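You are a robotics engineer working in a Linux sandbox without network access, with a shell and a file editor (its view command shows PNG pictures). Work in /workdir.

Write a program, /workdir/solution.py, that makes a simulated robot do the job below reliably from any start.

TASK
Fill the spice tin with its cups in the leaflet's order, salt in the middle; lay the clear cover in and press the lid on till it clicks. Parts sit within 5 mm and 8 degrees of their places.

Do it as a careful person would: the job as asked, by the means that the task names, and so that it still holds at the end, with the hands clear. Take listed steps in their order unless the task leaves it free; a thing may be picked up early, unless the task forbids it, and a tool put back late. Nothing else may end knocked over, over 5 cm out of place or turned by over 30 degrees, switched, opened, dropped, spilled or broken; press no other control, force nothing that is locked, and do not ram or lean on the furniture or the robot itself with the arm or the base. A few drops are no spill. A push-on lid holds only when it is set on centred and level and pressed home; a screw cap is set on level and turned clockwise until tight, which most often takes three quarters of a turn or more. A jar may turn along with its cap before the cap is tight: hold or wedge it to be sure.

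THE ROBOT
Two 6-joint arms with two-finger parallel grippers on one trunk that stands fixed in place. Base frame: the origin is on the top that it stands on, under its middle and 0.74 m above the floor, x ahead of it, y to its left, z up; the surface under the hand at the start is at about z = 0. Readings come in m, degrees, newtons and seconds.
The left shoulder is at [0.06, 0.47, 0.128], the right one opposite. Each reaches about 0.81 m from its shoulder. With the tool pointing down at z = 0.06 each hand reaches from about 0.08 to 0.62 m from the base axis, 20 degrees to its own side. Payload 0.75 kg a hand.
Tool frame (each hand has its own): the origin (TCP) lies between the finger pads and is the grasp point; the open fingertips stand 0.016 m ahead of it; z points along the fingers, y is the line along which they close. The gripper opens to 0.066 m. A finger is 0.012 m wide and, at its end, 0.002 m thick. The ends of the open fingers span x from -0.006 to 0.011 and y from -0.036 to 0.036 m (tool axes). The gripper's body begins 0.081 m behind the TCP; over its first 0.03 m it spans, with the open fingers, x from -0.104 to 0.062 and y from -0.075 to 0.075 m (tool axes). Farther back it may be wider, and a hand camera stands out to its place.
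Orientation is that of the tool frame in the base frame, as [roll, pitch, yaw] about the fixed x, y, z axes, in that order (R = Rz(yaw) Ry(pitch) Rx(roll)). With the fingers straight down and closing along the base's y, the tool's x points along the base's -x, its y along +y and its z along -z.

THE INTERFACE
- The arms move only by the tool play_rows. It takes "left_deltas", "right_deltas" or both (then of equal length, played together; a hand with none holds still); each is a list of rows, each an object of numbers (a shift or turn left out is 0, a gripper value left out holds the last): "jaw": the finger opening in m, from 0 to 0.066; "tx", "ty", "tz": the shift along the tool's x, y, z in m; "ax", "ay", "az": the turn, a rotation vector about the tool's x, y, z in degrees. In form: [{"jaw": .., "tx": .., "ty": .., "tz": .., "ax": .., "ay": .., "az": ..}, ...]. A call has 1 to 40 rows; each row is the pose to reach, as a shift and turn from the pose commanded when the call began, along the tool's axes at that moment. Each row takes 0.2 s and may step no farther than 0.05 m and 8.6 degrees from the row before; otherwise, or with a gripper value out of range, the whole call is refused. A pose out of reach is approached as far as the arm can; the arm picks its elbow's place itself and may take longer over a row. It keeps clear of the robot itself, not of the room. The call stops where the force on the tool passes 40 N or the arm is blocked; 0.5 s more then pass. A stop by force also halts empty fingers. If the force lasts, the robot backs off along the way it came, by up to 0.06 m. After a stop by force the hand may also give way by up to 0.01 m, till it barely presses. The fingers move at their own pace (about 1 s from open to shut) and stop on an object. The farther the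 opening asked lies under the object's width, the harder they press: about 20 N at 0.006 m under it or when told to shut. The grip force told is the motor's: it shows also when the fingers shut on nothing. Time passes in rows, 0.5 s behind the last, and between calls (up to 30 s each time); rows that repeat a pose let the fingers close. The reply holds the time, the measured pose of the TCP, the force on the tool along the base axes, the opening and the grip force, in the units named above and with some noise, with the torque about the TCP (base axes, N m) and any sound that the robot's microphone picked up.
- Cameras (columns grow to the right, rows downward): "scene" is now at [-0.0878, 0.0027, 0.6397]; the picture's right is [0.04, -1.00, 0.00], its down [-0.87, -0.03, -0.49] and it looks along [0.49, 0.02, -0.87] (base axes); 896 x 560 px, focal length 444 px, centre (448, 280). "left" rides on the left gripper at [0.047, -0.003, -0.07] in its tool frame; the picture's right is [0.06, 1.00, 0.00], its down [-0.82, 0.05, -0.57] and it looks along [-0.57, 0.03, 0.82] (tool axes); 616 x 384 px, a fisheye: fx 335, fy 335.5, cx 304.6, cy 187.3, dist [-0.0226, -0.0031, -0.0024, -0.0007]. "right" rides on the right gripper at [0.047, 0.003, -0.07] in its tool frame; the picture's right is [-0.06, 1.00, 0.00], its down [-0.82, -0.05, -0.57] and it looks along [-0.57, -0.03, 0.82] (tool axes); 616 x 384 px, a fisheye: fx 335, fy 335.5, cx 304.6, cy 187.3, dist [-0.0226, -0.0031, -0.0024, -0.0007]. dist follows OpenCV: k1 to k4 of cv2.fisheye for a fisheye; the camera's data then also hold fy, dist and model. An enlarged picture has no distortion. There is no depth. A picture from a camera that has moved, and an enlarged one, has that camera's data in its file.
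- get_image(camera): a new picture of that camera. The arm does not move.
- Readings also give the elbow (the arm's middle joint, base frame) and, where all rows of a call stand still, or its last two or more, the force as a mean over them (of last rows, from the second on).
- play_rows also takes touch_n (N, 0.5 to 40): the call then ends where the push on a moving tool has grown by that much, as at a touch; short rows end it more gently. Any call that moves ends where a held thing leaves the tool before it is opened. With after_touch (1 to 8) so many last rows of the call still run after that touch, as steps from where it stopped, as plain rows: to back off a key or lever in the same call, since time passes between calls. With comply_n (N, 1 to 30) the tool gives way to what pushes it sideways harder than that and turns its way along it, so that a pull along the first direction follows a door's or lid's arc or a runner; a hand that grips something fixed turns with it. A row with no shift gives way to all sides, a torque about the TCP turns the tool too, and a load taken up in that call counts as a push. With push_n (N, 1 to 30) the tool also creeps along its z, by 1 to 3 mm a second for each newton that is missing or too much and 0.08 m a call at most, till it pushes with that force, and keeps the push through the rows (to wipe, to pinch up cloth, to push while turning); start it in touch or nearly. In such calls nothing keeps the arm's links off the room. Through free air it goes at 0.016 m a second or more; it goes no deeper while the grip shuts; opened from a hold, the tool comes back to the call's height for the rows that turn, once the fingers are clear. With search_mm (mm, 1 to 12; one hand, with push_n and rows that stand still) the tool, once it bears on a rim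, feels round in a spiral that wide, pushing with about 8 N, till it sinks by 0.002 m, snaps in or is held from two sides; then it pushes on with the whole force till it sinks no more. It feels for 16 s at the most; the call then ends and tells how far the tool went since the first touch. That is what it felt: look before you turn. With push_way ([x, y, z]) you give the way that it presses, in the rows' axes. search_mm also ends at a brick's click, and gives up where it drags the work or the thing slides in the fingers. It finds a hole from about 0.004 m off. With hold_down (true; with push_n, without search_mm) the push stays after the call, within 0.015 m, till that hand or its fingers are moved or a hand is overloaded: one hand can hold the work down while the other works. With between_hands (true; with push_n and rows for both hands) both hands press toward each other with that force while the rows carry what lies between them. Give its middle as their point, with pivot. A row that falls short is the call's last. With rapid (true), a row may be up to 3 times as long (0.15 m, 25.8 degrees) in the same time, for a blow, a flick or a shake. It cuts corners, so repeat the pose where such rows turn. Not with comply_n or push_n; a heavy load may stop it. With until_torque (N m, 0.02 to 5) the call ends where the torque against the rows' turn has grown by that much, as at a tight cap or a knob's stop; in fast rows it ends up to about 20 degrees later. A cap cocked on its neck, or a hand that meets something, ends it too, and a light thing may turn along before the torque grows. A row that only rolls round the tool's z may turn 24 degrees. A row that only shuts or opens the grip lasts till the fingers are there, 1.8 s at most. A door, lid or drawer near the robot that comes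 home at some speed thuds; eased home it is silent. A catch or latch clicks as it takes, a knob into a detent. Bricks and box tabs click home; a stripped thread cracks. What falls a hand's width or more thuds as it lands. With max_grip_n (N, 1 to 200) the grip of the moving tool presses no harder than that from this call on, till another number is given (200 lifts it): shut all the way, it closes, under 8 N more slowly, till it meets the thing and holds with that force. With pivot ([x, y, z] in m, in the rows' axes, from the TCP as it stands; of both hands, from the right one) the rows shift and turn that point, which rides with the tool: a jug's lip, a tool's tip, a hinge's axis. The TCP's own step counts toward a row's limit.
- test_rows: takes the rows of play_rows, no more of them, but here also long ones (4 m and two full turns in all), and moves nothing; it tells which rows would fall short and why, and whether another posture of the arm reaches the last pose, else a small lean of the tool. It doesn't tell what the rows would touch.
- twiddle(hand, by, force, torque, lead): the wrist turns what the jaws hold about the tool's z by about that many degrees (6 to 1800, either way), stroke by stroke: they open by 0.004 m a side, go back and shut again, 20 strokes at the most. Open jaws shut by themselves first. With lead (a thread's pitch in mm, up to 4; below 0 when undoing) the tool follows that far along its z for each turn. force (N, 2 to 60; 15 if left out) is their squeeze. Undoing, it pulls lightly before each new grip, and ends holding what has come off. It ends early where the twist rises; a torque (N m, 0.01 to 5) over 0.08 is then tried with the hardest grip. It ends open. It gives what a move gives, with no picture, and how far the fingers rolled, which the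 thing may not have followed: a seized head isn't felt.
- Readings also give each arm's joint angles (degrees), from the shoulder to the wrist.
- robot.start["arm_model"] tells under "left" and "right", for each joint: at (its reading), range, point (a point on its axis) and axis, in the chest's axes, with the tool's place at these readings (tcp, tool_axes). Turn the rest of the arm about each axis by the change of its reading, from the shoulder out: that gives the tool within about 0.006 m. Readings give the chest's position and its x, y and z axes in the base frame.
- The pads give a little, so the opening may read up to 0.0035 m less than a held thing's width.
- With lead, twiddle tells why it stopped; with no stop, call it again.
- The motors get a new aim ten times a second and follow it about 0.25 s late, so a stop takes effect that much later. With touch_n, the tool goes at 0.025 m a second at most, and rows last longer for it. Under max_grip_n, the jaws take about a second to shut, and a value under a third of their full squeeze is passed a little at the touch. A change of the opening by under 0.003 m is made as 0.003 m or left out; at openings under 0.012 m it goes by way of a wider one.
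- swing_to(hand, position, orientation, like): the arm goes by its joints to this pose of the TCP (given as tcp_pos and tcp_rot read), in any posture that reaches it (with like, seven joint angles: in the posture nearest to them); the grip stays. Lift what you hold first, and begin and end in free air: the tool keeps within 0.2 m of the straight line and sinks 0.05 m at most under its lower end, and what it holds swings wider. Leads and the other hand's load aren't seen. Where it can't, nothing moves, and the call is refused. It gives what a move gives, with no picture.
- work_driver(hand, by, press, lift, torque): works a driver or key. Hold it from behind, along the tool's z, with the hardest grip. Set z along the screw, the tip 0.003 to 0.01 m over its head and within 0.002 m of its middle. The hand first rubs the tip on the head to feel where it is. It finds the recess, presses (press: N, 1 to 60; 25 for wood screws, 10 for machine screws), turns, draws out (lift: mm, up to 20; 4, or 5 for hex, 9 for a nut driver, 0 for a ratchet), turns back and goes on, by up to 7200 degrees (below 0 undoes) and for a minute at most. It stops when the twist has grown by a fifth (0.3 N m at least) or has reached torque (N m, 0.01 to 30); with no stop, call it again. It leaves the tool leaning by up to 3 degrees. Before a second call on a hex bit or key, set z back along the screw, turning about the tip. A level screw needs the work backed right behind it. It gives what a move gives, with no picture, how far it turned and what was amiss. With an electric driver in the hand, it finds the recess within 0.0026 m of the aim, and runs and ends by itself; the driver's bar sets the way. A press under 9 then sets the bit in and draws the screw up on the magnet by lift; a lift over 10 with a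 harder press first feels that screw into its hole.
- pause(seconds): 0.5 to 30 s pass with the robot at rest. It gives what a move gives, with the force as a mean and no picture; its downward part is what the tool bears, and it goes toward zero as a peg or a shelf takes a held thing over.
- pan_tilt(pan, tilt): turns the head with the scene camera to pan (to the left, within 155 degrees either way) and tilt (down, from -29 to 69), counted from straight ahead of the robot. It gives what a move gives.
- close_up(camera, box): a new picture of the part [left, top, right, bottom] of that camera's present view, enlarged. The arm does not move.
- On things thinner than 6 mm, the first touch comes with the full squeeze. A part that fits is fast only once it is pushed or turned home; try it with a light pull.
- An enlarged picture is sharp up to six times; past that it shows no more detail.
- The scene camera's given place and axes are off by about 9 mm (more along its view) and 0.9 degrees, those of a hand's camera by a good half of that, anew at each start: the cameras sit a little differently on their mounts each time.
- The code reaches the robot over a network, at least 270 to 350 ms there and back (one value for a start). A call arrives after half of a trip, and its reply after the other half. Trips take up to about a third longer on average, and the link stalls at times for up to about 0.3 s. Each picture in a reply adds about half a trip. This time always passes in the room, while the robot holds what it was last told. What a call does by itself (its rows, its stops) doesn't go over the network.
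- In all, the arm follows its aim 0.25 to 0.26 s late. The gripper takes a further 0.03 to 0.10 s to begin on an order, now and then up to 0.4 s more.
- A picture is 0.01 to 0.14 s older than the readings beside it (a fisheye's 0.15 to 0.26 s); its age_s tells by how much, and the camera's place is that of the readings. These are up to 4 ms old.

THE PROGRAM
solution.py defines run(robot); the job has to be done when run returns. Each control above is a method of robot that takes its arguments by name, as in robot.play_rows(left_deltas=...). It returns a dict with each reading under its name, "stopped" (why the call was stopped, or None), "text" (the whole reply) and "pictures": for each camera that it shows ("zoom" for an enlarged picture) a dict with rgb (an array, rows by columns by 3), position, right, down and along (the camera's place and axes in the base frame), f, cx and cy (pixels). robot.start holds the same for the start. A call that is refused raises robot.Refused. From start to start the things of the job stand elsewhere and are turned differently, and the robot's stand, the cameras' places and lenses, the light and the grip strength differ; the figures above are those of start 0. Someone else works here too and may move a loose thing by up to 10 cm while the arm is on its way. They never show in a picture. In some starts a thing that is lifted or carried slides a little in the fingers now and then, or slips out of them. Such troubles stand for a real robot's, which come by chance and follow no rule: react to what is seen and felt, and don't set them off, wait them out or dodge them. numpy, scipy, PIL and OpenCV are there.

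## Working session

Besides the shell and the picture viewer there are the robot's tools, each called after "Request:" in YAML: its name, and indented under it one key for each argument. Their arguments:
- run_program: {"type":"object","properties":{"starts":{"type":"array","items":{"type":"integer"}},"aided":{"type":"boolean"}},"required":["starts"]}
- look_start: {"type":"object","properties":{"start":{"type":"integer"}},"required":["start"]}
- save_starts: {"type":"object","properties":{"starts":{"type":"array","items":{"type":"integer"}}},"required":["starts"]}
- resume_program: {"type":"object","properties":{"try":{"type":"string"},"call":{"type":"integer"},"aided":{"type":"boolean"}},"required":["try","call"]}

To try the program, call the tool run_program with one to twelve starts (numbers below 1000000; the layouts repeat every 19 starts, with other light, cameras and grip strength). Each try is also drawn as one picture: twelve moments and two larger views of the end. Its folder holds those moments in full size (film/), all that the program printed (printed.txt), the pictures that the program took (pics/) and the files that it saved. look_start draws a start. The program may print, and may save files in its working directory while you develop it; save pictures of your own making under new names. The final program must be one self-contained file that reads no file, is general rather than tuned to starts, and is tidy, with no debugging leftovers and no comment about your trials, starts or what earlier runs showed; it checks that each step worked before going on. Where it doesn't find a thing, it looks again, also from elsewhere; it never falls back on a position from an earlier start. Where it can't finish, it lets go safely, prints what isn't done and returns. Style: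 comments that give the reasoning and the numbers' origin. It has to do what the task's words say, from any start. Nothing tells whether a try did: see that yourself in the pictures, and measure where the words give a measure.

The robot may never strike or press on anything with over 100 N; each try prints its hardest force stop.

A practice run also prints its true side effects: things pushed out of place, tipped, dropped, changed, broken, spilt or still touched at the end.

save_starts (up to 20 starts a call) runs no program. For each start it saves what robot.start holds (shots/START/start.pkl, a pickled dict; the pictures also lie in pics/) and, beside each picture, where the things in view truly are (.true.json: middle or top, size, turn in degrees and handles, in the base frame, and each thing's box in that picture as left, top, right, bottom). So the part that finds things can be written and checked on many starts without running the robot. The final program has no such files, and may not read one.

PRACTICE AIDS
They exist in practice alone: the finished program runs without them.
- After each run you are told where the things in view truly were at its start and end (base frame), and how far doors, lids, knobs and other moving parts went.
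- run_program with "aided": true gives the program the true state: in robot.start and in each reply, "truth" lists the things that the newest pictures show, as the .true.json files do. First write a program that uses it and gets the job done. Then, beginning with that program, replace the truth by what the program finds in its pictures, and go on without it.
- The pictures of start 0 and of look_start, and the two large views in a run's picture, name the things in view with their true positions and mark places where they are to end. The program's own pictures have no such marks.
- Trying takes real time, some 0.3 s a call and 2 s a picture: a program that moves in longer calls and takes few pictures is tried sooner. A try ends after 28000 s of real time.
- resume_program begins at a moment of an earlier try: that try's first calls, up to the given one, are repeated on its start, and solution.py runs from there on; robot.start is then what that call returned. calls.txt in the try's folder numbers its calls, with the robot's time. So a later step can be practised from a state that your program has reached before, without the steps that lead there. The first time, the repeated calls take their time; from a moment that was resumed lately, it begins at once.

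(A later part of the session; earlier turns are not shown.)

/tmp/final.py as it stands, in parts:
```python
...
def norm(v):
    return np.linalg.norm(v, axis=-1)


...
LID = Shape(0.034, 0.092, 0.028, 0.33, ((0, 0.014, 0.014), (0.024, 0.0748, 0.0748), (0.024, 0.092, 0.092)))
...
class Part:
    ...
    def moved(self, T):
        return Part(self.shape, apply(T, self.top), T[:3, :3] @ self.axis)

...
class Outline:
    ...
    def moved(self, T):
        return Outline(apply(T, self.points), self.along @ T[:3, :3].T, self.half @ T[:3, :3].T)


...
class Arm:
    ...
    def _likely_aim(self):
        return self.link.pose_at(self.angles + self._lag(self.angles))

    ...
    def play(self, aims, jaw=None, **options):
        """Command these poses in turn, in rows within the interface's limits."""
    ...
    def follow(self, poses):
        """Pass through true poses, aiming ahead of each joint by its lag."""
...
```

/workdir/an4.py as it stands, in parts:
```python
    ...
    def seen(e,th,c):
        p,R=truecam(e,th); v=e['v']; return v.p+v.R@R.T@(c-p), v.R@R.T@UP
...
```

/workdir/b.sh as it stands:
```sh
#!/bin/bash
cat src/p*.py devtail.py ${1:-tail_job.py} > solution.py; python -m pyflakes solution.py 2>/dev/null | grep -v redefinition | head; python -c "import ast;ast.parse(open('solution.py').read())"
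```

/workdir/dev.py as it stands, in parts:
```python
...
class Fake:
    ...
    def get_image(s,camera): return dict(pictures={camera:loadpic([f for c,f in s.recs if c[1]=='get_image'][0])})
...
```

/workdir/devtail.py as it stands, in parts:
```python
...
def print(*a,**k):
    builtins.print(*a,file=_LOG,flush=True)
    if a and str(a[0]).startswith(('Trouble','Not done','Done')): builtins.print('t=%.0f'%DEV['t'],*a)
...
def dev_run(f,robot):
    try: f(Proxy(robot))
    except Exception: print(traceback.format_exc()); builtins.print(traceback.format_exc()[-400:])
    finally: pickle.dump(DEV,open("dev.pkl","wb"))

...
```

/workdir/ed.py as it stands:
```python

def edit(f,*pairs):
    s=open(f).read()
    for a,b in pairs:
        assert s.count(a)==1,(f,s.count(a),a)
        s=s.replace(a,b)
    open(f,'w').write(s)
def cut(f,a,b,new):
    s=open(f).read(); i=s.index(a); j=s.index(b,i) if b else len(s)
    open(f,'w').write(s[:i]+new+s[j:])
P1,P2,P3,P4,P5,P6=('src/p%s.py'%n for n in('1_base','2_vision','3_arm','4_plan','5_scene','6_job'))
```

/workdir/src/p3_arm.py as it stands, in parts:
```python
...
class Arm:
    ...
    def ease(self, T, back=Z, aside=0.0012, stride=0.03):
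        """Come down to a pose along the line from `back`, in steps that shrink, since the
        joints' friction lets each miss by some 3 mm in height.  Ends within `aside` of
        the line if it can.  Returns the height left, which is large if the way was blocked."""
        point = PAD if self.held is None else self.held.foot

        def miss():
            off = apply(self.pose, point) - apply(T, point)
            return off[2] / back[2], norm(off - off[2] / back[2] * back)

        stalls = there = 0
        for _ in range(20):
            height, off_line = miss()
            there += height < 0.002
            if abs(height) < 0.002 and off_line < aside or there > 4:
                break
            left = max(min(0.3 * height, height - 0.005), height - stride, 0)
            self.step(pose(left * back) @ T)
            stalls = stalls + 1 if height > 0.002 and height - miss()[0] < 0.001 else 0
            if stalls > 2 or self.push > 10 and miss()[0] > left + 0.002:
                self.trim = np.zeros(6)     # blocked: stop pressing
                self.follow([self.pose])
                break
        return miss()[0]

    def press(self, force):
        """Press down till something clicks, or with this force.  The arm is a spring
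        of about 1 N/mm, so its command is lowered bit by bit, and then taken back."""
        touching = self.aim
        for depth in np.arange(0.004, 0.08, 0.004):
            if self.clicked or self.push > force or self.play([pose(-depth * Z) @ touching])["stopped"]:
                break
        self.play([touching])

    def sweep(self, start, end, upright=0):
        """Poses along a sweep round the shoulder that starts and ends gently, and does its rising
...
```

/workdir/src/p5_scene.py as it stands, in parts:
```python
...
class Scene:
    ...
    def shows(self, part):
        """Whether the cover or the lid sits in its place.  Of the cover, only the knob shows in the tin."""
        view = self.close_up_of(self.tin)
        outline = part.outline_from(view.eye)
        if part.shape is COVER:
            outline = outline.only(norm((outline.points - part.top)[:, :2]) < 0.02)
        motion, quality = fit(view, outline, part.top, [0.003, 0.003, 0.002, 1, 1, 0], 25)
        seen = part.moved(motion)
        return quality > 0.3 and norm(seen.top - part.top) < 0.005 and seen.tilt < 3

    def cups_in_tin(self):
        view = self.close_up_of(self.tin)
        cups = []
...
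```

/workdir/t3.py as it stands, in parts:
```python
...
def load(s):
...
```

```bash
cd /workdir && cat > t48.py <<'E'
import pickle,sys,glob,numpy as np
for r in sys.argv[1:]:
    D=pickle.load(open(r+'/dev.pkl','rb'))
    k=[i for i,c in enumerate(D['calls']) if 'heard' in c[3].get('text','') and 'snap' in c[3]['text']][-1]
    print(r)
    for n,name,kw,rep in D['calls'][k-14:k+5]:
        if name!='play_rows': print(n,name); continue
        s=[x for x in kw if x.endswith('deltas')][0][:-7]
        tr=[t['centre'] for t in rep.get('truth') or [] if 'lid' in t['name'] or 'round' in t['name']]
        print(n,s,len(kw[s+'_deltas']),rep[s+'_tcp_pos'],rep[s+'_tcp_rot'],rep[s+'_ft_force'],rep[s+'_moment'],tr,'SNAP'*('snap' in rep['text']))
E
python t48.py runs/042_start124 runs/042_start127 runs/042_start128; grep -n "shows<put_lid\|find_tin" runs/042_start124/log.txt | tail -22
```

```text
runs/042_start124
311 get_image
312 right 7 [0.4142, -0.2957, 0.1397] [-177.3, 1.0, 151.7] [0.4, 0.0, -2.1] [0.06, 0.01, 0.0] [[0.316, -0.026, 0.043], [0.411, -0.292, 0.117]] 
313 right 32 [0.3177, -0.0297, 0.1392] [179.8, -2.6, -59.0] [-0.8, -0.5, -1.6] [-0.05, -0.05, -0.01] [[0.316, -0.026, 0.043], [0.315, -0.027, 0.116]] 
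314 get_image
315 right 2 [0.319, -0.0284, 0.124] [179.1, -2.4, -58.9] [0.8, 1.0, 0.2] [-0.06, 0.04, 0.0] [[0.316, -0.026, 0.043], [0.316, -0.026, 0.101]] 
316 right 1 [0.319, -0.0282, 0.1188] [179.0, -2.4, -58.8] [-0.1, 0.6, -1.0] [-0.08, 0.04, 0.06] [[0.316, -0.026, 0.043], [0.316, -0.026, 0.096]] 
317 get_image
318 right 2 [0.3184, -0.0293, 0.108] [179.3, -2.5, -58.8] [3.1, 6.4, -0.4] [-0.05, 0.09, -0.02] [[0.316, -0.026, 0.043], [0.316, -0.027, 0.086]] 
319 right 1 [0.3183, -0.0295, 0.1082] [179.6, -2.3, -58.8] [3.9, 6.2, 2.3] [-0.22, 0.16, 0.0] [[0.316, -0.026, 0.043], [0.316, -0.027, 0.086]] 
320 right 1 [0.3182, -0.0294, 0.1079] [-180.0, -2.1, -58.8] [3.6, 5.6, 5.5] [-0.28, 0.27, -0.06] [[0.316, -0.026, 0.043], [0.316, -0.027, 0.086]] 
321 right 1 [0.3186, -0.0294, 0.1074] [-179.7, -1.9, -58.9] [2.1, 3.7, 6.3] [-0.28, 0.26, -0.04] [[0.316, -0.026, 0.043], [0.316, -0.027, 0.085]] 
322 right 1 [0.3187, -0.0293, 0.1073] [-179.3, -1.7, -58.9] [1.7, 2.0, 9.4] [-0.28, 0.26, 0.0] [[0.316, -0.026, 0.043], [0.316, -0.026, 0.085]] 
323 right 1 [0.3188, -0.029, 0.1071] [-179.0, -1.6, -58.9] [0.6, 0.9, 12.1] [-0.29, 0.26, 0.01] [[0.316, -0.026, 0.043], [0.316, -0.026, 0.085]] 
324 right 1 [0.3189, -0.0285, 0.1069] [-178.7, -1.4, -58.9] [-0.6, -1.5, 14.6] [-0.3, 0.24, 0.02] [[0.316, -0.026, 0.043], [0.316, -0.026, 0.085]] 
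325 right 1 [0.3187, -0.0291, 0.1062] [-178.4, -1.2, -58.9] [-1.1, -2.4, 16.0] [-0.33, 0.3, 0.0] [[0.316, -0.026, 0.043], [0.316, -0.026, 0.084]] SNAP
326 right 1 [0.3154, -0.035, 0.1089] [179.2, -2.6, -58.8] [-2.0, -5.4, -10.6] [0.03, -0.01, 0.02] [[0.312, -0.034, 0.046], [0.312, -0.033, 0.087]] 
327 right 1 [0.3165, -0.0327, 0.1127] [179.8, -2.3, -58.8] [-1.8, -1.3, -1.9] [0.07, -0.06, -0.01] [[0.312, -0.033, 0.043], [0.312, -0.033, 0.084]] 
328 right 4 [0.3167, -0.0338, 0.1397] [180.0, -2.3, -58.8] [-0.1, 0.3, -1.0] [0.06, -0.02, 0.04] [[0.312, -0.033, 0.043], [0.312, -0.033, 0.084]] 
329 right 2 [0.3161, -0.0344, 0.1737] [180.0, -2.3, -59.2] [0.3, 0.1, -1.3] [0.07, -0.04, 0.05] [[0.312, -0.033, 0.043], [0.312, -0.033, 0.084]] 
runs/042_start127
321 get_image
322 right 7 [0.3658, -0.2404, 0.1388] [-179.6, -0.3, 166.2] [0.0, 1.4, -2.5] [0.1, -0.06, -0.02] [[0.271, -0.006, 0.043], [0.363, -0.24, 0.115]] 
323 right 30 [0.2682, -0.0038, 0.1395] [-179.7, -0.1, -54.0] [-0.5, -2.2, -1.2] [-0.05, 0.0, 0.0] [[0.271, -0.006, 0.043], [0.27, -0.007, 0.117]] 
324 get_image
325 right 2 [0.2696, -0.004, 0.1258] [179.5, 0.2, -53.8] [0.0, 0.0, 0.1] [-0.12, 0.03, -0.02] [[0.271, -0.006, 0.043], [0.272, -0.007, 0.103]] 
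326 right 1 [0.2686, -0.0046, 0.1183] [179.2, 0.3, -53.9] [1.1, 1.4, -0.8] [-0.06, 0.0, -0.02] [[0.271, -0.006, 0.043], [0.27, -0.007, 0.095]] 
327 right 1 [0.2689, -0.0035, 0.1205] [179.4, 0.4, -53.9] [-1.6, -3.9, -2.6] [0.04, -0.04, 0.03] [[0.271, -0.006, 0.043], [0.271, -0.006, 0.097]] 
328 get_image
329 right 2 [0.2685, -0.0046, 0.1104] [179.4, 0.4, -53.9] [0.3, 0.9, -0.5] [-0.04, 0.04, -0.02] [[0.271, -0.006, 0.043], [0.27, -0.007, 0.087]] 
330 right 1 [0.2688, -0.0036, 0.1089] [179.7, 0.6, -53.9] [0.2, -0.8, 0.9] [-0.12, 0.0, 0.01] [[0.27, -0.007, 0.043], [0.271, -0.006, 0.086]] 
331 right 1 [0.2689, -0.0038, 0.1083] [179.8, 0.3, -53.8] [-0.7, -1.0, 2.1] [0.2, -0.01, 0.02] [[0.271, -0.007, 0.043], [0.271, -0.007, 0.085]] 
332 right 1 [0.2689, -0.0038, 0.1082] [179.8, 0.2, -53.8] [-1.3, -1.3, 7.0] [-0.05, 0.11, -0.01] [[0.271, -0.007, 0.043], [0.271, -0.007, 0.085]] 
333 right 1 [0.269, -0.0034, 0.108] [179.9, 0.3, -53.8] [-1.8, -2.6, 15.2] [-0.23, 0.14, -0.01] [[0.271, -0.007, 0.043], [0.271, -0.006, 0.085]] 
334 right 1 [0.2691, -0.0031, 0.1077] [-179.8, 0.5, -53.8] [-1.6, -3.3, 16.5] [-0.23, 0.15, -0.01] [[0.271, -0.006, 0.043], [0.271, -0.006, 0.085]] 
335 right 1 [0.2687, -0.0037, 0.1068] [-179.5, 0.6, -53.7] [-3.2, -4.2, 18.5] [-0.28, 0.12, 0.03] [[0.271, -0.006, 0.043], [0.271, -0.006, 0.084]] SNAP
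336 right 1 [0.2687, -0.0036, 0.1068] [179.9, 0.2, -53.6] [-1.1, -1.4, 0.2] [0.25, -0.27, 0.01] [[0.271, -0.006, 0.043], [0.271, -0.006, 0.084]] 
337 right 1 [0.2681, -0.0048, 0.1053] [178.9, -0.3, -53.5] [-0.7, -4.0, -0.4] [0.05, 0.0, -0.02] [[0.271, -0.006, 0.043], [0.271, -0.006, 0.084]] 
338 right 4 [0.2691, -0.0031, 0.1307] [178.9, -0.4, -53.5] [0.8, 1.6, -1.9] [0.04, -0.04, 0.03] [[0.271, -0.006, 0.043], [0.271, -0.006, 0.084]] 
339 right 2 [0.2698, -0.0027, 0.1636] [178.8, -0.6, -53.5] [-1.2, -3.7, -1.9] [0.05, 0.01, -0.02] [[0.271, -0.006, 0.043], [0.271, -0.006, 0.084]] 
runs/042_start128
369 right 1 [0.4137, -0.2876, 0.0535] [179.4, 0.7, 173.3] [0.5, 0.7, 1.5] [0.01, 0.08, -0.02] [[0.32, -0.054, 0.043], [0.412, -0.288, 0.029]] 
370 right 1 [0.414, -0.2889, 0.0519] [179.4, 0.4, 173.5] [0.7, 0.0, 3.7] [0.17, 0.02, 0.02] [[0.32, -0.054, 0.043], [0.412, -0.289, 0.029]] 
371 right 4 [0.4134, -0.2891, 0.0757] [179.5, 0.2, 173.5] [-0.5, 0.8, -3.7] [0.06, -0.07, -0.01] [[0.32, -0.054, 0.043], [0.411, -0.29, 0.053]] 
372 get_image
373 right 7 [0.418, -0.2879, 0.1391] [-179.9, -0.1, 173.7] [-3.2, -2.0, -2.0] [0.05, -0.07, -0.02] [[0.32, -0.054, 0.043], [0.416, -0.289, 0.116]] 
374 right 15 [0.3192, -0.052, 0.1384] [180.0, -0.4, -176.5] [-1.7, -3.8, -2.0] [-0.09, 0.02, -0.03] [[0.32, -0.054, 0.043], [0.319, -0.055, 0.117]] 
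375 get_image
376 right 2 [0.3202, -0.0514, 0.1236] [179.7, -0.1, -176.5] [0.1, 0.2, -0.7] [-0.06, 0.01, -0.03] [[0.32, -0.054, 0.043], [0.319, -0.054, 0.102]] 
377 right 1 [0.3206, -0.0508, 0.1183] [179.4, 0.0, -176.1] [0.0, 0.5, -0.3] [-0.06, -0.02, -0.02] [[0.32, -0.054, 0.043], [0.32, -0.053, 0.097]] 
378 get_image
379 right 2 [0.3202, -0.0517, 0.1097] [179.5, 0.0, -176.4] [0.9, 0.1, 0.4] [-0.04, 0.04, -0.01] [[0.32, -0.054, 0.043], [0.32, -0.054, 0.088]] 
380 right 1 [0.3202, -0.0514, 0.1066] [179.7, -0.2, -176.4] [-0.4, -1.7, 2.6] [0.03, -0.02, 0.0] [[0.32, -0.054, 0.043], [0.319, -0.053, 0.085]] 
381 right 1 [0.3205, -0.051, 0.1063] [179.5, -0.1, -176.4] [-0.5, -2.3, 14.2] [-0.21, 0.15, 0.04] [[0.32, -0.054, 0.043], [0.32, -0.053, 0.085]] 
382 right 1 [0.3207, -0.0509, 0.1061] [179.0, 0.2, -176.4] [-0.7, -3.7, 16.7] [-0.23, 0.11, -0.02] [[0.32, -0.054, 0.043], [0.32, -0.053, 0.085]] 
383 right 1 [0.3205, -0.0515, 0.105] [178.9, 0.3, -176.4] [-4.6, -5.9, 19.1] [-0.21, 0.13, -0.01] [[0.32, -0.053, 0.043], [0.32, -0.053, 0.084]] SNAP
384 right 1 [0.3204, -0.0515, 0.1051] [179.1, 0.2, -176.4] [1.6, 1.1, 1.4] [0.35, -0.05, 0.03] [[0.32, -0.053, 0.043], [0.32, -0.053, 0.084]] 
385 right 1 [0.3195, -0.0531, 0.1037] [179.6, -0.2, -176.4] [-1.0, -2.0, -0.2] [0.06, -0.05, 0.01] [[0.32, -0.053, 0.043], [0.32, -0.053, 0.084]] 
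386 right 4 [0.3189, -0.0531, 0.1282] [179.7, -0.3, -176.4] [0.9, 0.4, -2.2] [0.07, -0.06, 0.02] [[0.32, -0.053, 0.043], [0.32, -0.053, 0.084]] 
387 right 2 [0.3177, -0.053, 0.1655] [179.8, -0.3, -176.5] [1.1, 1.0, -2.5] [0.07, -0.06, -0.01] [[0.32, -0.053, 0.043], [0.32, -0.053, 0.084]] 
479:   fit 355_zoom fit_part<find_tin q 0.63 shift [ 2.5 -0.2 -3.5] turn [-0.  -0.2  0. ]
480:   fit 356_zoom fit_part<find_tin q 0.19 shift [  2.7  -6.5 -10.4] turn [-0.7 -1.9  0. ]
481:   fit 356_zoom fit_part<find_tin q 0.17 shift [-1.1  0.5  0.4] turn [-0.6 -0.2  0. ]
498:   fit 362_zoom shows<put_lid q 0.61 shift [-4.  -7.5  0.5] turn [ 0.  -0.2  0. ]
500:   fit 368_zoom fit_part<find_tin q 0.48 shift [ 0.1 -0.2  0.1] turn [-0.  -0.1  0. ]
501:   fit 368_zoom fit_part<find_tin q 0.64 shift [ 2.5 -0.2 -3.4] turn [-0.  -0.2  0. ]
502:   fit 369_zoom fit_part<find_tin q 0.25 shift [  6.8  -1.  -21.3] turn [-4.4  3.6  0. ]
503:   fit 369_zoom fit_part<find_tin q 0.26 shift [-11.8  -3.2  12.7] turn [ 4.5 -3.6  0. ]
504:   fit 370_zoom fit_part<find_tin q 0.18 shift [ 1.8  2.5 -3.1] turn [-1.6 -0.5  0. ]
505:   fit 370_zoom fit_part<find_tin q 0.16 shift [-2.5 -1.6  0.7] turn [-0.9  0.2  0. ]
506:   fit 371_zoom fit_part<find_tin q 0.20 shift [  2.6  -7.8 -13.9] turn [-0.5 -0.8  0. ]
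507:   fit 371_zoom fit_part<find_tin q 0.16 shift [ 2.6 -6.7 -9.7] turn [-2.4 -2.8  0. ]
526:   fit 377_zoom shows<put_lid q 0.61 shift [-4.1 -7.5  0.6] turn [-0.  -0.2  0. ]
528:   fit 383_zoom fit_part<find_tin q 0.48 shift [-0.1 -0.2  0.3] turn [ 0.  -0.1  0. ]
529:   fit 383_zoom fit_part<find_tin q 0.63 shift [ 2.5 -0.2 -3.5] turn [-0.  -0.2  0. ]
530:   fit 384_zoom fit_part<find_tin q 0.26 shift [-0.7  0.2  1. ] turn [4.7 2.2 0. ]
531:   fit 384_zoom fit_part<find_tin q 0.22 shift [-2.   4.   2.3] turn [-4.9 -4.6  0. ]
532:   fit 385_zoom fit_part<find_tin q 0.20 shift [ 1.3 -2.3 -3.2] turn [-0.3  0.3  0. ]
533:   fit 385_zoom fit_part<find_tin q 0.16 shift [-0.1 -3.6 -4.4] turn [-1.7 -0.5  0. ]
534:   fit 386_zoom fit_part<find_tin q 0.19 shift [-0.5 -2.4  1.4] turn [ 1.4 -0.1  0. ]
535:   fit 386_zoom fit_part<find_tin q 0.14 shift [-1.  -2.7  3.6] turn [-0.2  0.7  0. ]
555:   fit 392_zoom shows<put_lid q 0.61 shift [-4.  -7.5  0.5] turn [-0.  -0.2  0. ]
```

```bash
cd /workdir && rm -f pics/a.png && P=runs/041_start124/pics && ls $P/*.png | xargs -n1 basename | sed -n '70,150p' | tr '\n' ' ' && grep -h "shows<put_lid" runs/0[23]*/log.txt | awk '{print $5,$7,$8,$9,$10}' | tr -d '[]' | awk '{print $1,$2,$3,$4}' | python -c "
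import sys,numpy as np
A=[]
for l in sys.stdin:
    try: A.append(list(map(float,l.split()[:4])))
    except: pass
A=np.array([a for a in A if len(a)==4]); print(len(A),A.min(0),A.max(0),A.std(0))"
```

```text
261_left.png 275_zoom.png 279_right.png 281_right.png 295_zoom.png 298_right.png 300_right.png 316_zoom.png 320_right.png 322_right.png 336_zoom.png 339_right.png 341_right.png 354_scene.png 355_zoom.png 356_zoom.png 357_zoom.png 358_zoom.png 359_zoom.png 360_zoom.png 361_scene.png 364_right.png 366_right.png 373_right.png 376_right.png 380_right.png 396_zoom.png 397_zoom.png 398_zoom.png 399_zoom.png 400_zoom.png 401_zoom.png 405_right.png 407_right.png 419_scene.png 420_zoom.png 421_zoom.png 422_zoom.png 423_zoom.png 424_zoom.png 425_zoom.png 428_right.png 430_right.png 444_zoom.png 447_right.png 449_right.png 462_zoom.png 463_zoom.png 464_scene.png 467_left.png 469_left.png 476_left.png 479_left.png 483_left.png 493_zoom.png 494_zoom.png 495_scene.png 498_left.png 500_left.png 506_left.png 509_left.png 511_left.png 526_zoom.png 527_zoom.png 528_scene.png 531_right.png 533_right.png 539_right.png 542_right.png 545_right.png 560_zoom.png 53 [ 0.54 -4.9  -1.   -0.3 ] [0.65 1.4  1.7  7.2 ] [0.0237616  1.49522558 0.488457   2.14670055]
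```

```bash
cd /workdir && grep "shows<put_lid" runs/0[234]*/log.txt | sed 's/ \+/ /g' | awk '{print}' | grep -v -E "shift \[ ?-?[01]\.[0-9]? +-?[01]\.[0-9]? +-?[01]\.[0-9]? ?\]" | cut -c1-140; P=runs/041_start124/pics; python mont.py pics/a.png 3 0.6 $P/295_zoom.png $P/316_zoom.png $P/336_zoom.png $P/355_zoom.png $P/396_zoom.png $P/420_zoom.png; python mont.py pics/b.png 2 1 $P/322_right.png $P/341_right.png $P/407_right.png $P/430_right.png
```

```text
runs/025_start39/log.txt: fit 330_zoom shows<put_lid q 0.61 shift [-3.9 -0.6 6.8] turn [ 0.1 -0.2 0. ]
runs/025_start40/log.txt: fit 441_zoom shows<put_lid q 0.58 shift [-4. 0.3 6.4] turn [ 0.1 -0.4 0. ]
runs/025_start41/log.txt: fit 324_zoom shows<put_lid q 0.58 shift [-4.7 0.5 6.8] turn [-0. -0.2 0. ]
runs/025_start42/log.txt: fit 310_zoom shows<put_lid q 0.65 shift [-4.1 0.6 7. ] turn [ 0. -0.2 0. ]
runs/025_start43/log.txt: fit 346_zoom shows<put_lid q 0.61 shift [-4.3 1. 6.6] turn [-0. -0.3 0. ]
runs/025_start44/log.txt: fit 319_zoom shows<put_lid q 0.62 shift [-4.3 0.8 6.7] turn [-0. -0.3 0. ]
runs/025_start45/log.txt: fit 313_zoom shows<put_lid q 0.60 shift [-4.4 1.5 7.2] turn [-0. -0.2 0. ]
runs/025_start46/log.txt: fit 339_zoom shows<put_lid q 0.62 shift [-4.9 1. 7.2] turn [-0. -0.2 0. ]
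runs/042_start124/log.txt: fit 332_zoom shows<put_lid q 0.60 shift [-4.1 -7.5 0.5] turn [ 0. -0.2 0. ]
runs/042_start124/log.txt: fit 347_zoom shows<put_lid q 0.60 shift [-4. -7.5 0.5] turn [ 0. -0.2 0. ]
runs/042_start124/log.txt: fit 362_zoom shows<put_lid q 0.61 shift [-4. -7.5 0.5] turn [ 0. -0.2 0. ]
runs/042_start124/log.txt: fit 377_zoom shows<put_lid q 0.61 shift [-4.1 -7.5 0.6] turn [-0. -0.2 0. ]
runs/042_start124/log.txt: fit 392_zoom shows<put_lid q 0.61 shift [-4. -7.5 0.5] turn [-0. -0.2 0. ]
```

View /workdir/pics/a.png

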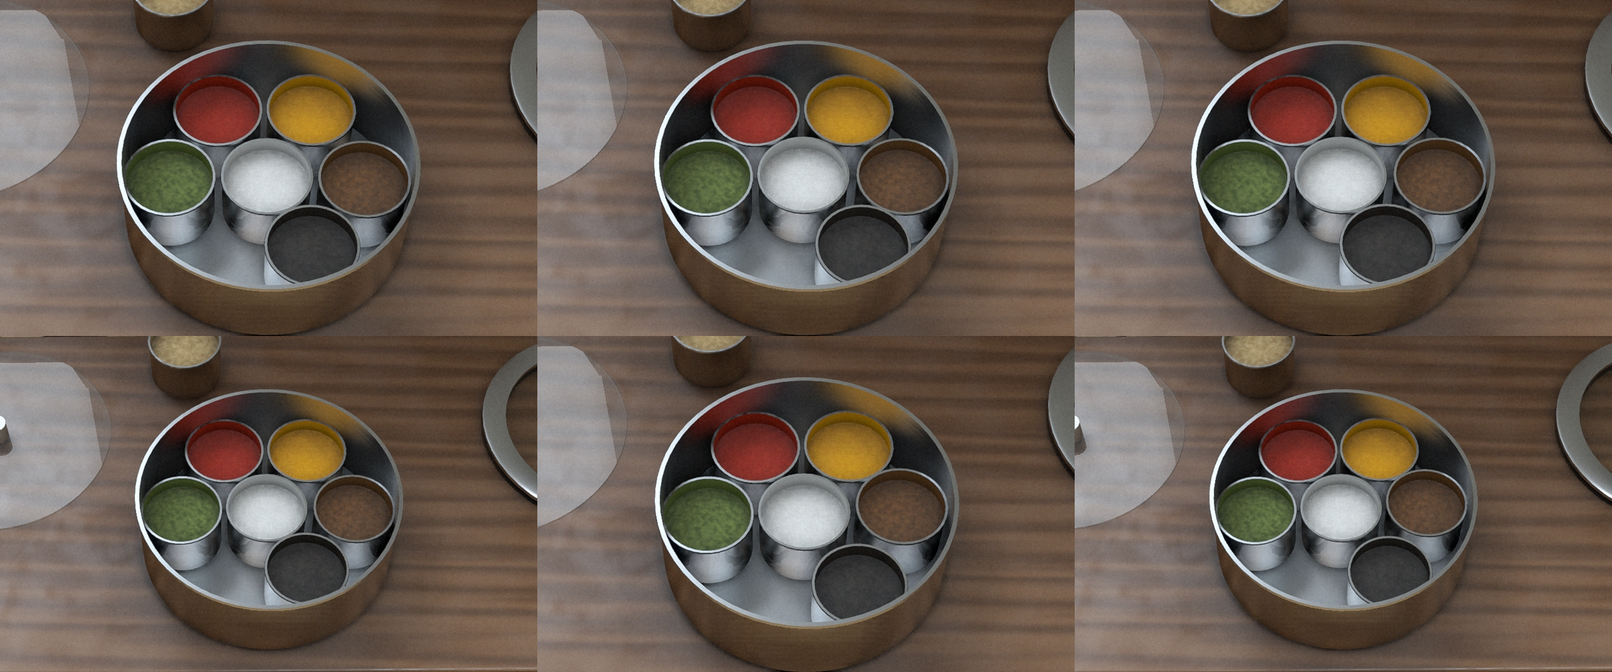

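View /workdir/pics/b.png

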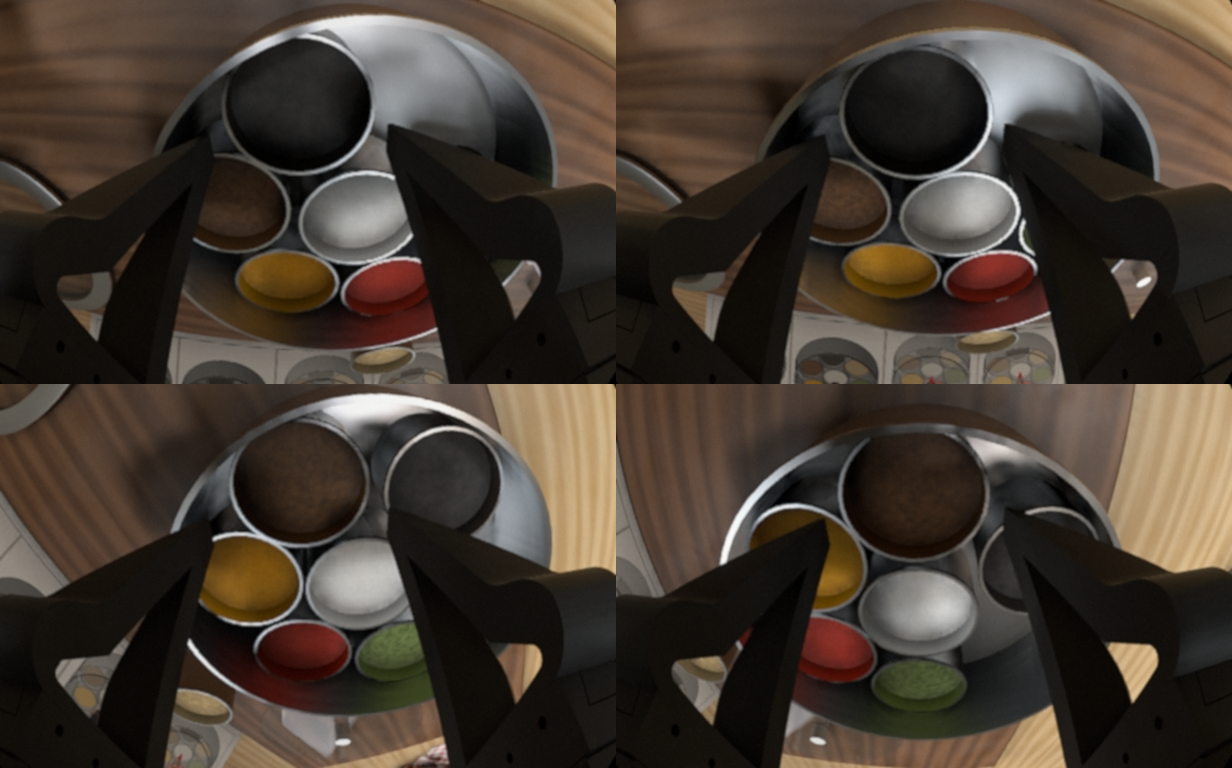

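```bash
cd /workdir && python - <<'E'
from ed import *
edit(P3,
('''        """Press down till something clicks, or with this force.  The arm is a spring
        of about 1 N/mm, so its command is lowered bit by bit, and then taken back."""
''','''        """Press down till something clicks, or with this force.  The arm
        is a spring of about 1 N/mm, so its command is lowered bit by bit."""
'''),
('''        self.play([touching])

''','''        self.relax()

    def relax(self):
        """Neither press nor pull: aim each joint at the middle of its play."""
        self.way, self.trim = np.zeros(6), np.zeros(6)
        self.play([self._likely_aim()])

'''),
('''                self.trim = np.zeros(6)     # blocked: stop pressing
                self.follow([self.pose])
''','''                self.relax()    # blocked
'''))
edit(P5,
('''        seen = part.moved(motion)
        return quality > 0.3 and norm(seen.top - part.top) < 0.005 and seen.tilt < 3
''','''        seen = part.moved(motion)
        # Pressing may shift the lid and the tin together; the size of its rings tells its height all the same.
        miss = (seen.top - part.top) * ([0.3, 0.3, 1.5] if part.shape is LID else 1)
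        return quality > 0.3 and norm(miss) < 0.005 and seen.tilt < 3
'''))
E
./b.sh
```

```text
(no output)
```

Request:
resume_program:
  try: "runs/041_start124"
  call: 277
  aided: true

```text
start 124: the program ran to its end; ended at 486 s after 0 calls; force stops 0; side effects: none; picture: runs/043_start124/film.png
truly, at the start (base frame, m): round spice tin middle [0.315, -0.027, 0.043], turned 81.0 degrees; salt cup middle [0.264, -0.316, 0.031], turned -102.0 degrees; turmeric cup middle [0.274, 0.264, 0.031], turned -17.0 degrees; chilli cup middle [0.477, -0.055, 0.031], turned -90.0 degrees; oregano cup middle [0.179, -0.226, 0.019], turned 129.0 degrees; coriander cup middle [0.477, 0.033, 0.031], turned -90.0 degrees; peppercorn cup middle [0.186, 0.177, 0.025], turned 94.0 degrees; cumin cup middle [0.477, -0.143, 0.031], turned -90.0 degrees; clear cover middle [0.413, 0.177, 0.021], turned -90.0 degrees; spice tin lid middle [0.413, -0.287, 0.029], turned -90.0 degrees; dark wooden board middle [0.365, -0.055, 0.006], turned -90.0 degrees; spice tin leaflet middle [0.625, -0.055, 0.133], turned -90.0 degrees; red napkin middle [0.356, 0.435, 0.021], its own corners [[0.315, 0.456, 0.001], [0.341, 0.335, 0.003], [0.331, 0.495, 0.03], [0.366, 0.523, 0.001]], 20% lying open
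truly, at the end (base frame, m): round spice tin middle [0.316, -0.027, 0.043], turned 81.0 degrees; salt cup middle [0.317, -0.026, 0.035], turned -82.0 degrees; turmeric cup middle [0.366, -0.056, 0.035], turned -47.0 degrees; chilli cup middle [0.367, 0.003, 0.035], turned -114.0 degrees; oregano cup middle [0.316, 0.033, 0.035], turned -166.0 degrees; coriander cup middle [0.477, 0.033, 0.031], turned -90.0 degrees; peppercorn cup middle [0.266, -0.06, 0.035], turned 100.0 degrees; cumin cup middle [0.315, -0.087, 0.035], turned -161.0 degrees; clear cover middle [0.413, 0.177, 0.021], turned -90.0 degrees; spice tin lid middle [0.413, -0.287, 0.029], turned -90.0 degrees; red napkin middle [0.356, 0.435, 0.021], its own corners [[0.315, 0.456, 0.001], [0.341, 0.335, 0.003], [0.331, 0.495, 0.03], [0.366, 0.523, 0.001]], 20% lying open; red tape gun middle [0.159, 0.716, 0.029], turned 10.0 degrees
.py", line 1379, in __init__
    self.arms = [Arm(robot, side) for side in ("left", "right")]
                 ~~~^^^^^^^^^^^^^
  File "solution.py", line 617, in __init__
    self.given_mount = inverse(self._take(robot.start)) @ View.given_place(robot.start["pictures"][side])
                                                                           ~~~~~~~~~~~~~~~~~~~~~~~^^^^^^
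KeyError: 'left'
```

```bash
cd /workdir && git status 2>/dev/null | head -2; diff -r old/src_040 src; cat > tail_resume.py <<'E'
_run=run
def run(robot):
    class R:
        Refused=robot.Refused
        def __getattr__(s,n): return getattr(robot,n)
    r=R(); st=dict(robot.start); pics={}
    rep=robot.pause(seconds=0.5); st.update({k:v for k,v in rep.items() if k!='pictures'})
    for side in ('left','right'): pics.update(robot.get_image(camera=side)['pictures'])
    st['pictures']=pics; r.start=st
    builtins.print([k for k in st if 'model' in k or 'chest' in k])
    dev_run(_run,r)
E
./b.sh tail_resume.py
```

```text
diff -r old/src_040/p3_arm.py src/p3_arm.py
244,245c244
<                 self.trim = np.zeros(6)     # blocked: stop pressing
<                 self.follow([self.pose])
---
>                 self.relax()    # blocked
250,251c249,250
<         """Press down till something clicks, or with this force.  The arm is a spring
<         of about 1 N/mm, so its command is lowered bit by bit, and then taken back."""
---
>         """Press down till something clicks, or with this force.  The arm
>         is a spring of about 1 N/mm, so its command is lowered bit by bit."""
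256c255,260
<         self.play([touching])
---
>         self.relax()
> 
>     def relax(self):
>         """Neither press nor pull: aim each joint at the middle of its play."""
>         self.way, self.trim = np.zeros(6), np.zeros(6)
>         self.play([self._likely_aim()])
diff -r old/src_040/p5_scene.py src/p5_scene.py
260c260,262
<         return quality > 0.3 and norm(seen.top - part.top) < 0.005 and seen.tilt < 3
---
>         # Pressing may shift the lid and the tin together; the size of its rings tells its height all the same.
>         miss = (seen.top - part.top) * ([0.3, 0.3, 1.5] if part.shape is LID else 1)
>         return quality > 0.3 and norm(miss) < 0.005 and seen.tilt < 3
```

Request:
resume_program:
  try: "runs/041_start124"
  call: 277
  aided: true

```text
start 124: the program ran to its end; ended at 805 s after 174 calls; force stops 0; side effects: none; picture: runs/044_start124/film.png
truly, at the start (base frame, m): round spice tin middle [0.315, -0.027, 0.043], turned 81.0 degrees; salt cup middle [0.264, -0.316, 0.031], turned -102.0 degrees; turmeric cup middle [0.274, 0.264, 0.031], turned -17.0 degrees; chilli cup middle [0.477, -0.055, 0.031], turned -90.0 degrees; oregano cup middle [0.179, -0.226, 0.019], turned 129.0 degrees; coriander cup middle [0.477, 0.033, 0.031], turned -90.0 degrees; peppercorn cup middle [0.186, 0.177, 0.025], turned 94.0 degrees; cumin cup middle [0.477, -0.143, 0.031], turned -90.0 degrees; clear cover middle [0.413, 0.177, 0.021], turned -90.0 degrees; spice tin lid middle [0.413, -0.287, 0.029], turned -90.0 degrees; dark wooden board middle [0.365, -0.055, 0.006], turned -90.0 degrees; spice tin leaflet middle [0.625, -0.055, 0.133], turned -90.0 degrees; red napkin middle [0.356, 0.435, 0.021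], its own corners [[0.315, 0.456, 0.001], [0.341, 0.335, 0.003], [0.331, 0.495, 0.03], [0.366, 0.523, 0.001]], 20% lying open
truly, at the end (base frame, m): round spice tin middle [0.316, -0.026, 0.043], turned 81.0 degrees; salt cup middle [0.318, -0.026, 0.035], turned -82.0 degrees; turmeric cup middle [0.367, -0.055, 0.035], turned -47.0 degrees; chilli cup middle [0.367, 0.004, 0.035], turned -114.0 degrees; oregano cup middle [0.316, 0.034, 0.035], turned -166.0 degrees; coriander cup middle [0.266, 0.004, 0.035], turned 105.0 degrees; peppercorn cup middle [0.265, -0.055, 0.035], turned 99.0 degrees; cumin cup middle [0.316, -0.086, 0.035], turned -161.0 degrees; clear cover middle [0.316, -0.026, 0.063], turned -85.0 degrees; spice tin lid middle [0.316, -0.026, 0.084], turned -49.0 degrees; red napkin middle [0.356, 0.435, 0.021], its own corners [[0.315, 0.456, 0.001], [0.341, 0.335, 0.003], [0.331, 0.495, 0.03], [0.366, 0.523, 0.001]], 20% lying open; red tape gun middle [0.159, 0.716, 0.029], turned 10.0 degrees
['chest position', 'chest axes', 'arm_model']
t=804 Done: the cups, the cover and the lid are in their places.
```

```bash
cd /workdir && grep -v "fit_in_tin\|CAL" runs/044_start124/log.txt | cut -c1-200 | sed -n 1,60p; python t48.py runs/044_start124 | tail -8
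```

```text
   fit 006_zoom fit_part<find_tin q 0.71 shift [ 2.  -0.4 -2.5] turn [-0.3  0.1  0. ]
   fit 006_zoom fit_part<find_tin q 0.45 shift [ 2.   0.  -2.7] turn [-0.4  0.1  0. ]
   fit 005_scene find_board<take_stock q 0.75 shift [-2.4  1.2  4.2] turn [0.  0.  0.3]
   fit 007_zoom read_leaflet<take_stock q 0.71 shift [ -4.4  -4.8 -20.3] turn [-0.3  0.  -0.1]
   fit 009_left find_mount<calibrate q 0.86 shift [-3.1  6.   9.6] turn [-0.5 -0.3 -0.2]
   fit 022_right find_mount<calibrate q 0.69 shift [-5.7 -2.1 12.2] turn [ 0.1 -0.5 -0.1]
   fit 041_right fit_part<sight q 0.54 shift [  3.    1.9 -10.3] turn [-0.6  0.3  0. ]
   step[41] z 89.5 err r,t,z [0.  0.1 0.9] rot [-0.2 -0.5 -0.1] way [-1. -1.  1.] trim [-0.05 -0.21 -0.23] bend 71
   fit 043_right fit_part<sight q 0.48 shift [-0.4 -0.4  3.1] turn [ 0.1 -0.1  0. ]
   step[44] z 66.8 err r,t,z [ 0.6 -0.   0.9] rot [-0.   0.1  0.1] way [-0. -1.  1.] trim [-0.01 -0.11  0.03] bend 73
   step[45] z 59.3 err r,t,z [ 0.  -0.  -0.4] rot [-0.1  0.1  0. ] way [-0. -1.  1.] trim [-0.02 -0.04  0.11] bend 73
   step[46] z 59.1 err r,t,z [0.2 0.1 2.4] rot [-0.1  0.   0. ] way [-0. -1.  1.] trim [-0.05 -0.11  0.28] bend 73
   step[49] z 59.7 err r,t,z [-0.2 -2.3  3. ] rot [-0.  -0.4 -0.2] way [ 1. -1. -1.] trim [ 0.16 -0.31 -0.16] bend 73
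   step[50] z 59.7 err r,t,z [ 1.1 -1.5  3. ] rot [-0.  -0.4 -0.4] way [ 1. -1. -1.] trim [ 0.27 -0.47 -0.07] bend 73
   step[52] z 83.0 err r,t,z [-0.8  0.2 -1.3] rot [0.1 0.5 0.1] way [ 0.  1. -1.] trim [0.01 0.16 0.03] bend 70
   step[53] z 118.5 err r,t,z [0.6 0.  0.4] rot [-0.  -0.1  0.1] way [ 0.  1. -1.] trim [-0.01  0.2   0.15] bend 65
   fit 056_zoom fit_part<check_tin q 0.69 shift [ 0.   0.1 -0. ] turn [-0. -0.  0.]
   TRUE tin [ 0.316 -0.027  0.043] | salt r1 a45.0 z35 t0 | turm r58 a-30.1 z35 t0 | chil r59 a30.5 z35 t0 | oreg r60 a90.0 z35 t0 | pepp r56 a-152.5 z35 t0 | cumi r60 a-91.0 z35 t0
   TURNED -0.00751248766664966
   SEEN salt r1.6 a29.7 z54.0 t0 | oreg r60.6 a90.3 z54.0 t0 | chil r60.0 a30.7 z54.0 t0 | turm r59.2 a-29.5 z54.0 t0 | cumi r60.5 a-90.0 z54.0 t0 | pepp r56.9 a-152.2 z54.0 t0
   fit 059_right fit_part<sight q 0.54 shift [  3.2   1.9 -10.7] turn [-0.6  0.1  0. ]
   step[59] z 89.6 err r,t,z [ 0.3 -0.9  1.3] rot [ 0.1 -0.3 -0. ] way [-1. -1.  1.] trim [ 0.09 -0.12 -0.05] bend 69
   fit 061_right fit_part<sight q 0.50 shift [-0.8 -0.6  3.4] turn [-0.5  0.   0. ]
   step[62] z 65.6 err r,t,z [-0.5 -1.5 -0. ] rot [-0.  -0.2 -0.1] way [ 1. -1.  1.] trim [ 0.1  -0.25 -0.27] bend 71
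   step[63] z 59.1 err r,t,z [-0.4 -0.6 -0.2] rot [-0.  -0.1 -0.2] way [ 1. -1.  1.] trim [ 0.15 -0.31 -0.4 ] bend 72
   step[64] z 59.1 err r,t,z [-0.7 -0.6  2.4] rot [-0.1  0.  -0.2] way [ 1. -1.  1.] trim [ 0.18 -0.47 -0.37] bend 72
   step[65] z 59.1 err r,t,z [-0.6 -0.5  2.4] rot [-0.1  0.  -0.1] way [ 0. -1.  1.] trim [ 0.02 -0.62 -0.34] bend 72
   step[66] z 59.1 err r,t,z [-0.2 -0.5  2.4] rot [-0.  -0.1 -0.1] way [ 0. -1.  1.] trim [ 0.06 -0.78 -0.3 ] bend 72
   step[69] z 59.6 err r,t,z [2.1 0.1 2.9] rot [-0.1 -0.6  0. ] way [-1.  0.  1.] trim [-0.04 -0.13  0.13] bend 73
   step[70] z 59.4 err r,t,z [0.5 0.  2.7] rot [-0.1 -0.5  0.1] way [-1.  0.  1.] trim [-0.07 -0.37  0.06] bend 73
   step[72] z 84.0 err r,t,z [ 0.2  0.1 -0.3] rot [0.  0.4 0.1] way [-0.  1. -1.] trim [0.   0.18 0.26] bend 70
   step[73] z 118.4 err r,t,z [-1.8  0.1 -0.5] rot [-0.  -0.1  0.2] way [-0.  1. -1.] trim [-0.01 -0.05 -0.18] bend 67
   fit 076_zoom fit_part<check_tin q 0.70 shift [ 0.  0. -0.] turn [ 0. -0.  0.]
   TRUE tin [ 0.316 -0.027  0.043] | salt r1 a45.0 z35 t0 | turm r58 a-30.1 z35 t0 | chil r59 a30.5 z35 t0 | oreg r60 a90.0 z35 t0 | pepp r59 a-150.4 z35 t0 | cumi r60 a-91.0 z35 t0
   TURNED -0.011227983994957658
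   SEEN salt r1.6 a29.4 z54.0 t0 | oreg r60.6 a90.3 z54.0 t0 | chil r60.0 a30.7 z54.0 t0 | turm r59.2 a-29.6 z54.0 t0 | cumi r60.5 a-90.0 z54.0 t0 | pepp r59.1 a-150.2 z54.0 t0
   fit 077_zoom fit_part<<genexpr> q 0.55 shift [ 1.3  0.1 -0.9] turn [0.5 0.6 0. ]
   fit 077_zoom fit_part<<genexpr> q 0.55 shift [ 1.3  0.1 -0.9] turn [-0.  -0.1  0. ]
   fit 077_zoom fit_part<<genexpr> q 0.53 shift [ 1.4  0.1 -1. ] turn [-24.   -0.1   0. ]
   fit 077_zoom fit_part<<genexpr> q 0.53 shift [ 1.4  0.1 -1. ] turn [-17.  -17.1   0. ]
   fit 077_zoom fit_part<<genexpr> q 0.55 shift [ 1.4  0.1 -0.9] turn [ -0.  -24.1   0. ]
   fit 077_zoom fit_part<<genexpr> q 0.19 shift [-2.4  1.1 -4.1] turn [13.7 -4.8  0. ]
   fit 077_zoom fit_part<<genexpr> q 0.48 shift [ 1.4  0.1 -1. ] turn [24.  -0.1  0. ]
   fit 077_zoom fit_part<<genexpr> q 0.49 shift [ 1.4  0.1 -1. ] turn [17.  16.8  0. ]
   fit 077_zoom fit_part<<genexpr> q 0.51 shift [ 1.4  0.1 -1. ] turn [-0.  23.9  0. ]
   fit 077_zoom fit_part<<genexpr> q 0.51 shift [ 1.4  0.1 -1. ] turn [-17.   16.8   0. ]
   fit 081_left fit_part<sight q 0.54 shift [-4.7  0.   0.8] turn [-0.3  0.1  0. ]
   step[81] z 89.2 err r,t,z [-0.4 -0.  -0.3] rot [ 0.1 -0.3  0.1] way [-1. -1.  1.] trim [ 0.03 -0.19 -0.4 ] bend 44
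   fit 083_left fit_part<sight q 0.57 shift [ 0.1 -0.3 -0.4] turn [-0.2  0.2  0. ]
   step[83] z 64.5 err r,t,z [-2.6  1.1 -0.7] rot [-0.1  0.4  0. ] way [ 1. -1. -1.] trim [-0.09 -0.36 -0.36] bend 44
   step[84] z 57.6 err r,t,z [-1.5  0.7 -0.5] rot [-0.1  0.4  0. ] way [-1. -1. -1.] trim [-0.07 -0.37 -0.37] bend 43
   step[85] z 56.0 err r,t,z [0.1 0.2 0.7] rot [0.2 0.  0.1] way [-1. -1. -1.] trim [-0.03 -0.34 -0.24] bend 43
   step[87] z 79.3 err r,t,z [-0.2  0.3 -1.3] rot [0.  0.1 0. ] way [-0.  1. -1.] trim [-0.01  0.04 -0.3 ] bend 39
   fit 089_left check_hold<_c q 0.50 shift [ 0.4 -0.5  1.1] turn [ 0.1  0.3 -0.3]
   held coriander [ 5.9 -0.   3.8] axis [-15.2   0.4] op 0.0545
   fit 092_left check_hold<_c q 0.57 shift [-0.2  0.1 -0.4] turn [ 0.1  0.  -0.2]
   held coriander [5.8 0.1 4.2] axis [-15.1   0.5] op 0.0545
   fit 092_left sight_place<lower q 0.65 shift [ 2.1 -1.   0.6] turn [ 0.3 -0.1  0.6]
   step[92] z 117.4 err r,t,z [0.8 0.5 0.1] rot [ 0.1 -0.2  0. ] way [-1.  1.  1.] trim [-0.01  0.05  0.13] bend 34
   step[93] z 109.5 err r,t,z [-0.8  0.4  0.6] rot [0.1 0.1 0.1] way [-1.  1.  1.] trim [-0.02 -0.07 -0.04] bend 38
162 right 1 [0.321, -0.0303, 0.1097] [-177.8, 3.8, -148.3] [-1.5, -1.5, 3.4] [-0.16, -0.09, 0.0] [[0.316, -0.027, 0.043], [0.316, -0.027, 0.085]] 
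163 right 1 [0.3208, -0.0301, 0.1096] [-177.8, 3.9, -148.3] [-2.1, -2.6, 8.4] [-0.21, 0.09, -0.04] [[0.316, -0.027, 0.043], [0.316, -0.027, 0.085]] 
164 right 1 [0.3209, -0.0298, 0.1094] [-177.9, 4.1, -148.2] [-2.3, -2.9, 13.9] [-0.19, 0.11, -0.09] [[0.316, -0.027, 0.043], [0.316, -0.026, 0.085]] 
165 right 1 [0.321, -0.03, 0.1084] [-178.0, 4.2, -148.2] [-3.4, -5.9, 14.3] [-0.12, 0.05, -0.03] [[0.316, -0.027, 0.043], [0.316, -0.026, 0.084]] SNAP
166 right 1 [0.321, -0.0299, 0.1082] [-178.0, 4.2, -148.2] [0.1, 1.2, -2.5] [-0.05, -0.26, -0.05] [[0.316, -0.026, 0.043], [0.316, -0.026, 0.084]] 
167 right 1 [0.3211, -0.03, 0.1082] [-178.0, 4.3, -148.1] [1.4, 1.8, 0.0] [-0.01, 0.0, 0.0] [[0.316, -0.026, 0.043], [0.316, -0.026, 0.084]] 
168 right 4 [0.32, -0.0326, 0.1322] [-178.0, 4.3, -148.4] [0.9, 0.0, -1.9] [0.05, -0.01, 0.02] [[0.316, -0.026, 0.043], [0.316, -0.026, 0.084]] 
169 right 2 [0.3181, -0.0346, 0.1667] [-178.0, 4.4, -148.4] [0.8, 0.5, -2.1] [0.05, 0.02, -0.02] [[0.316, -0.026, 0.043], [0.316, -0.026, 0.084]] 
```

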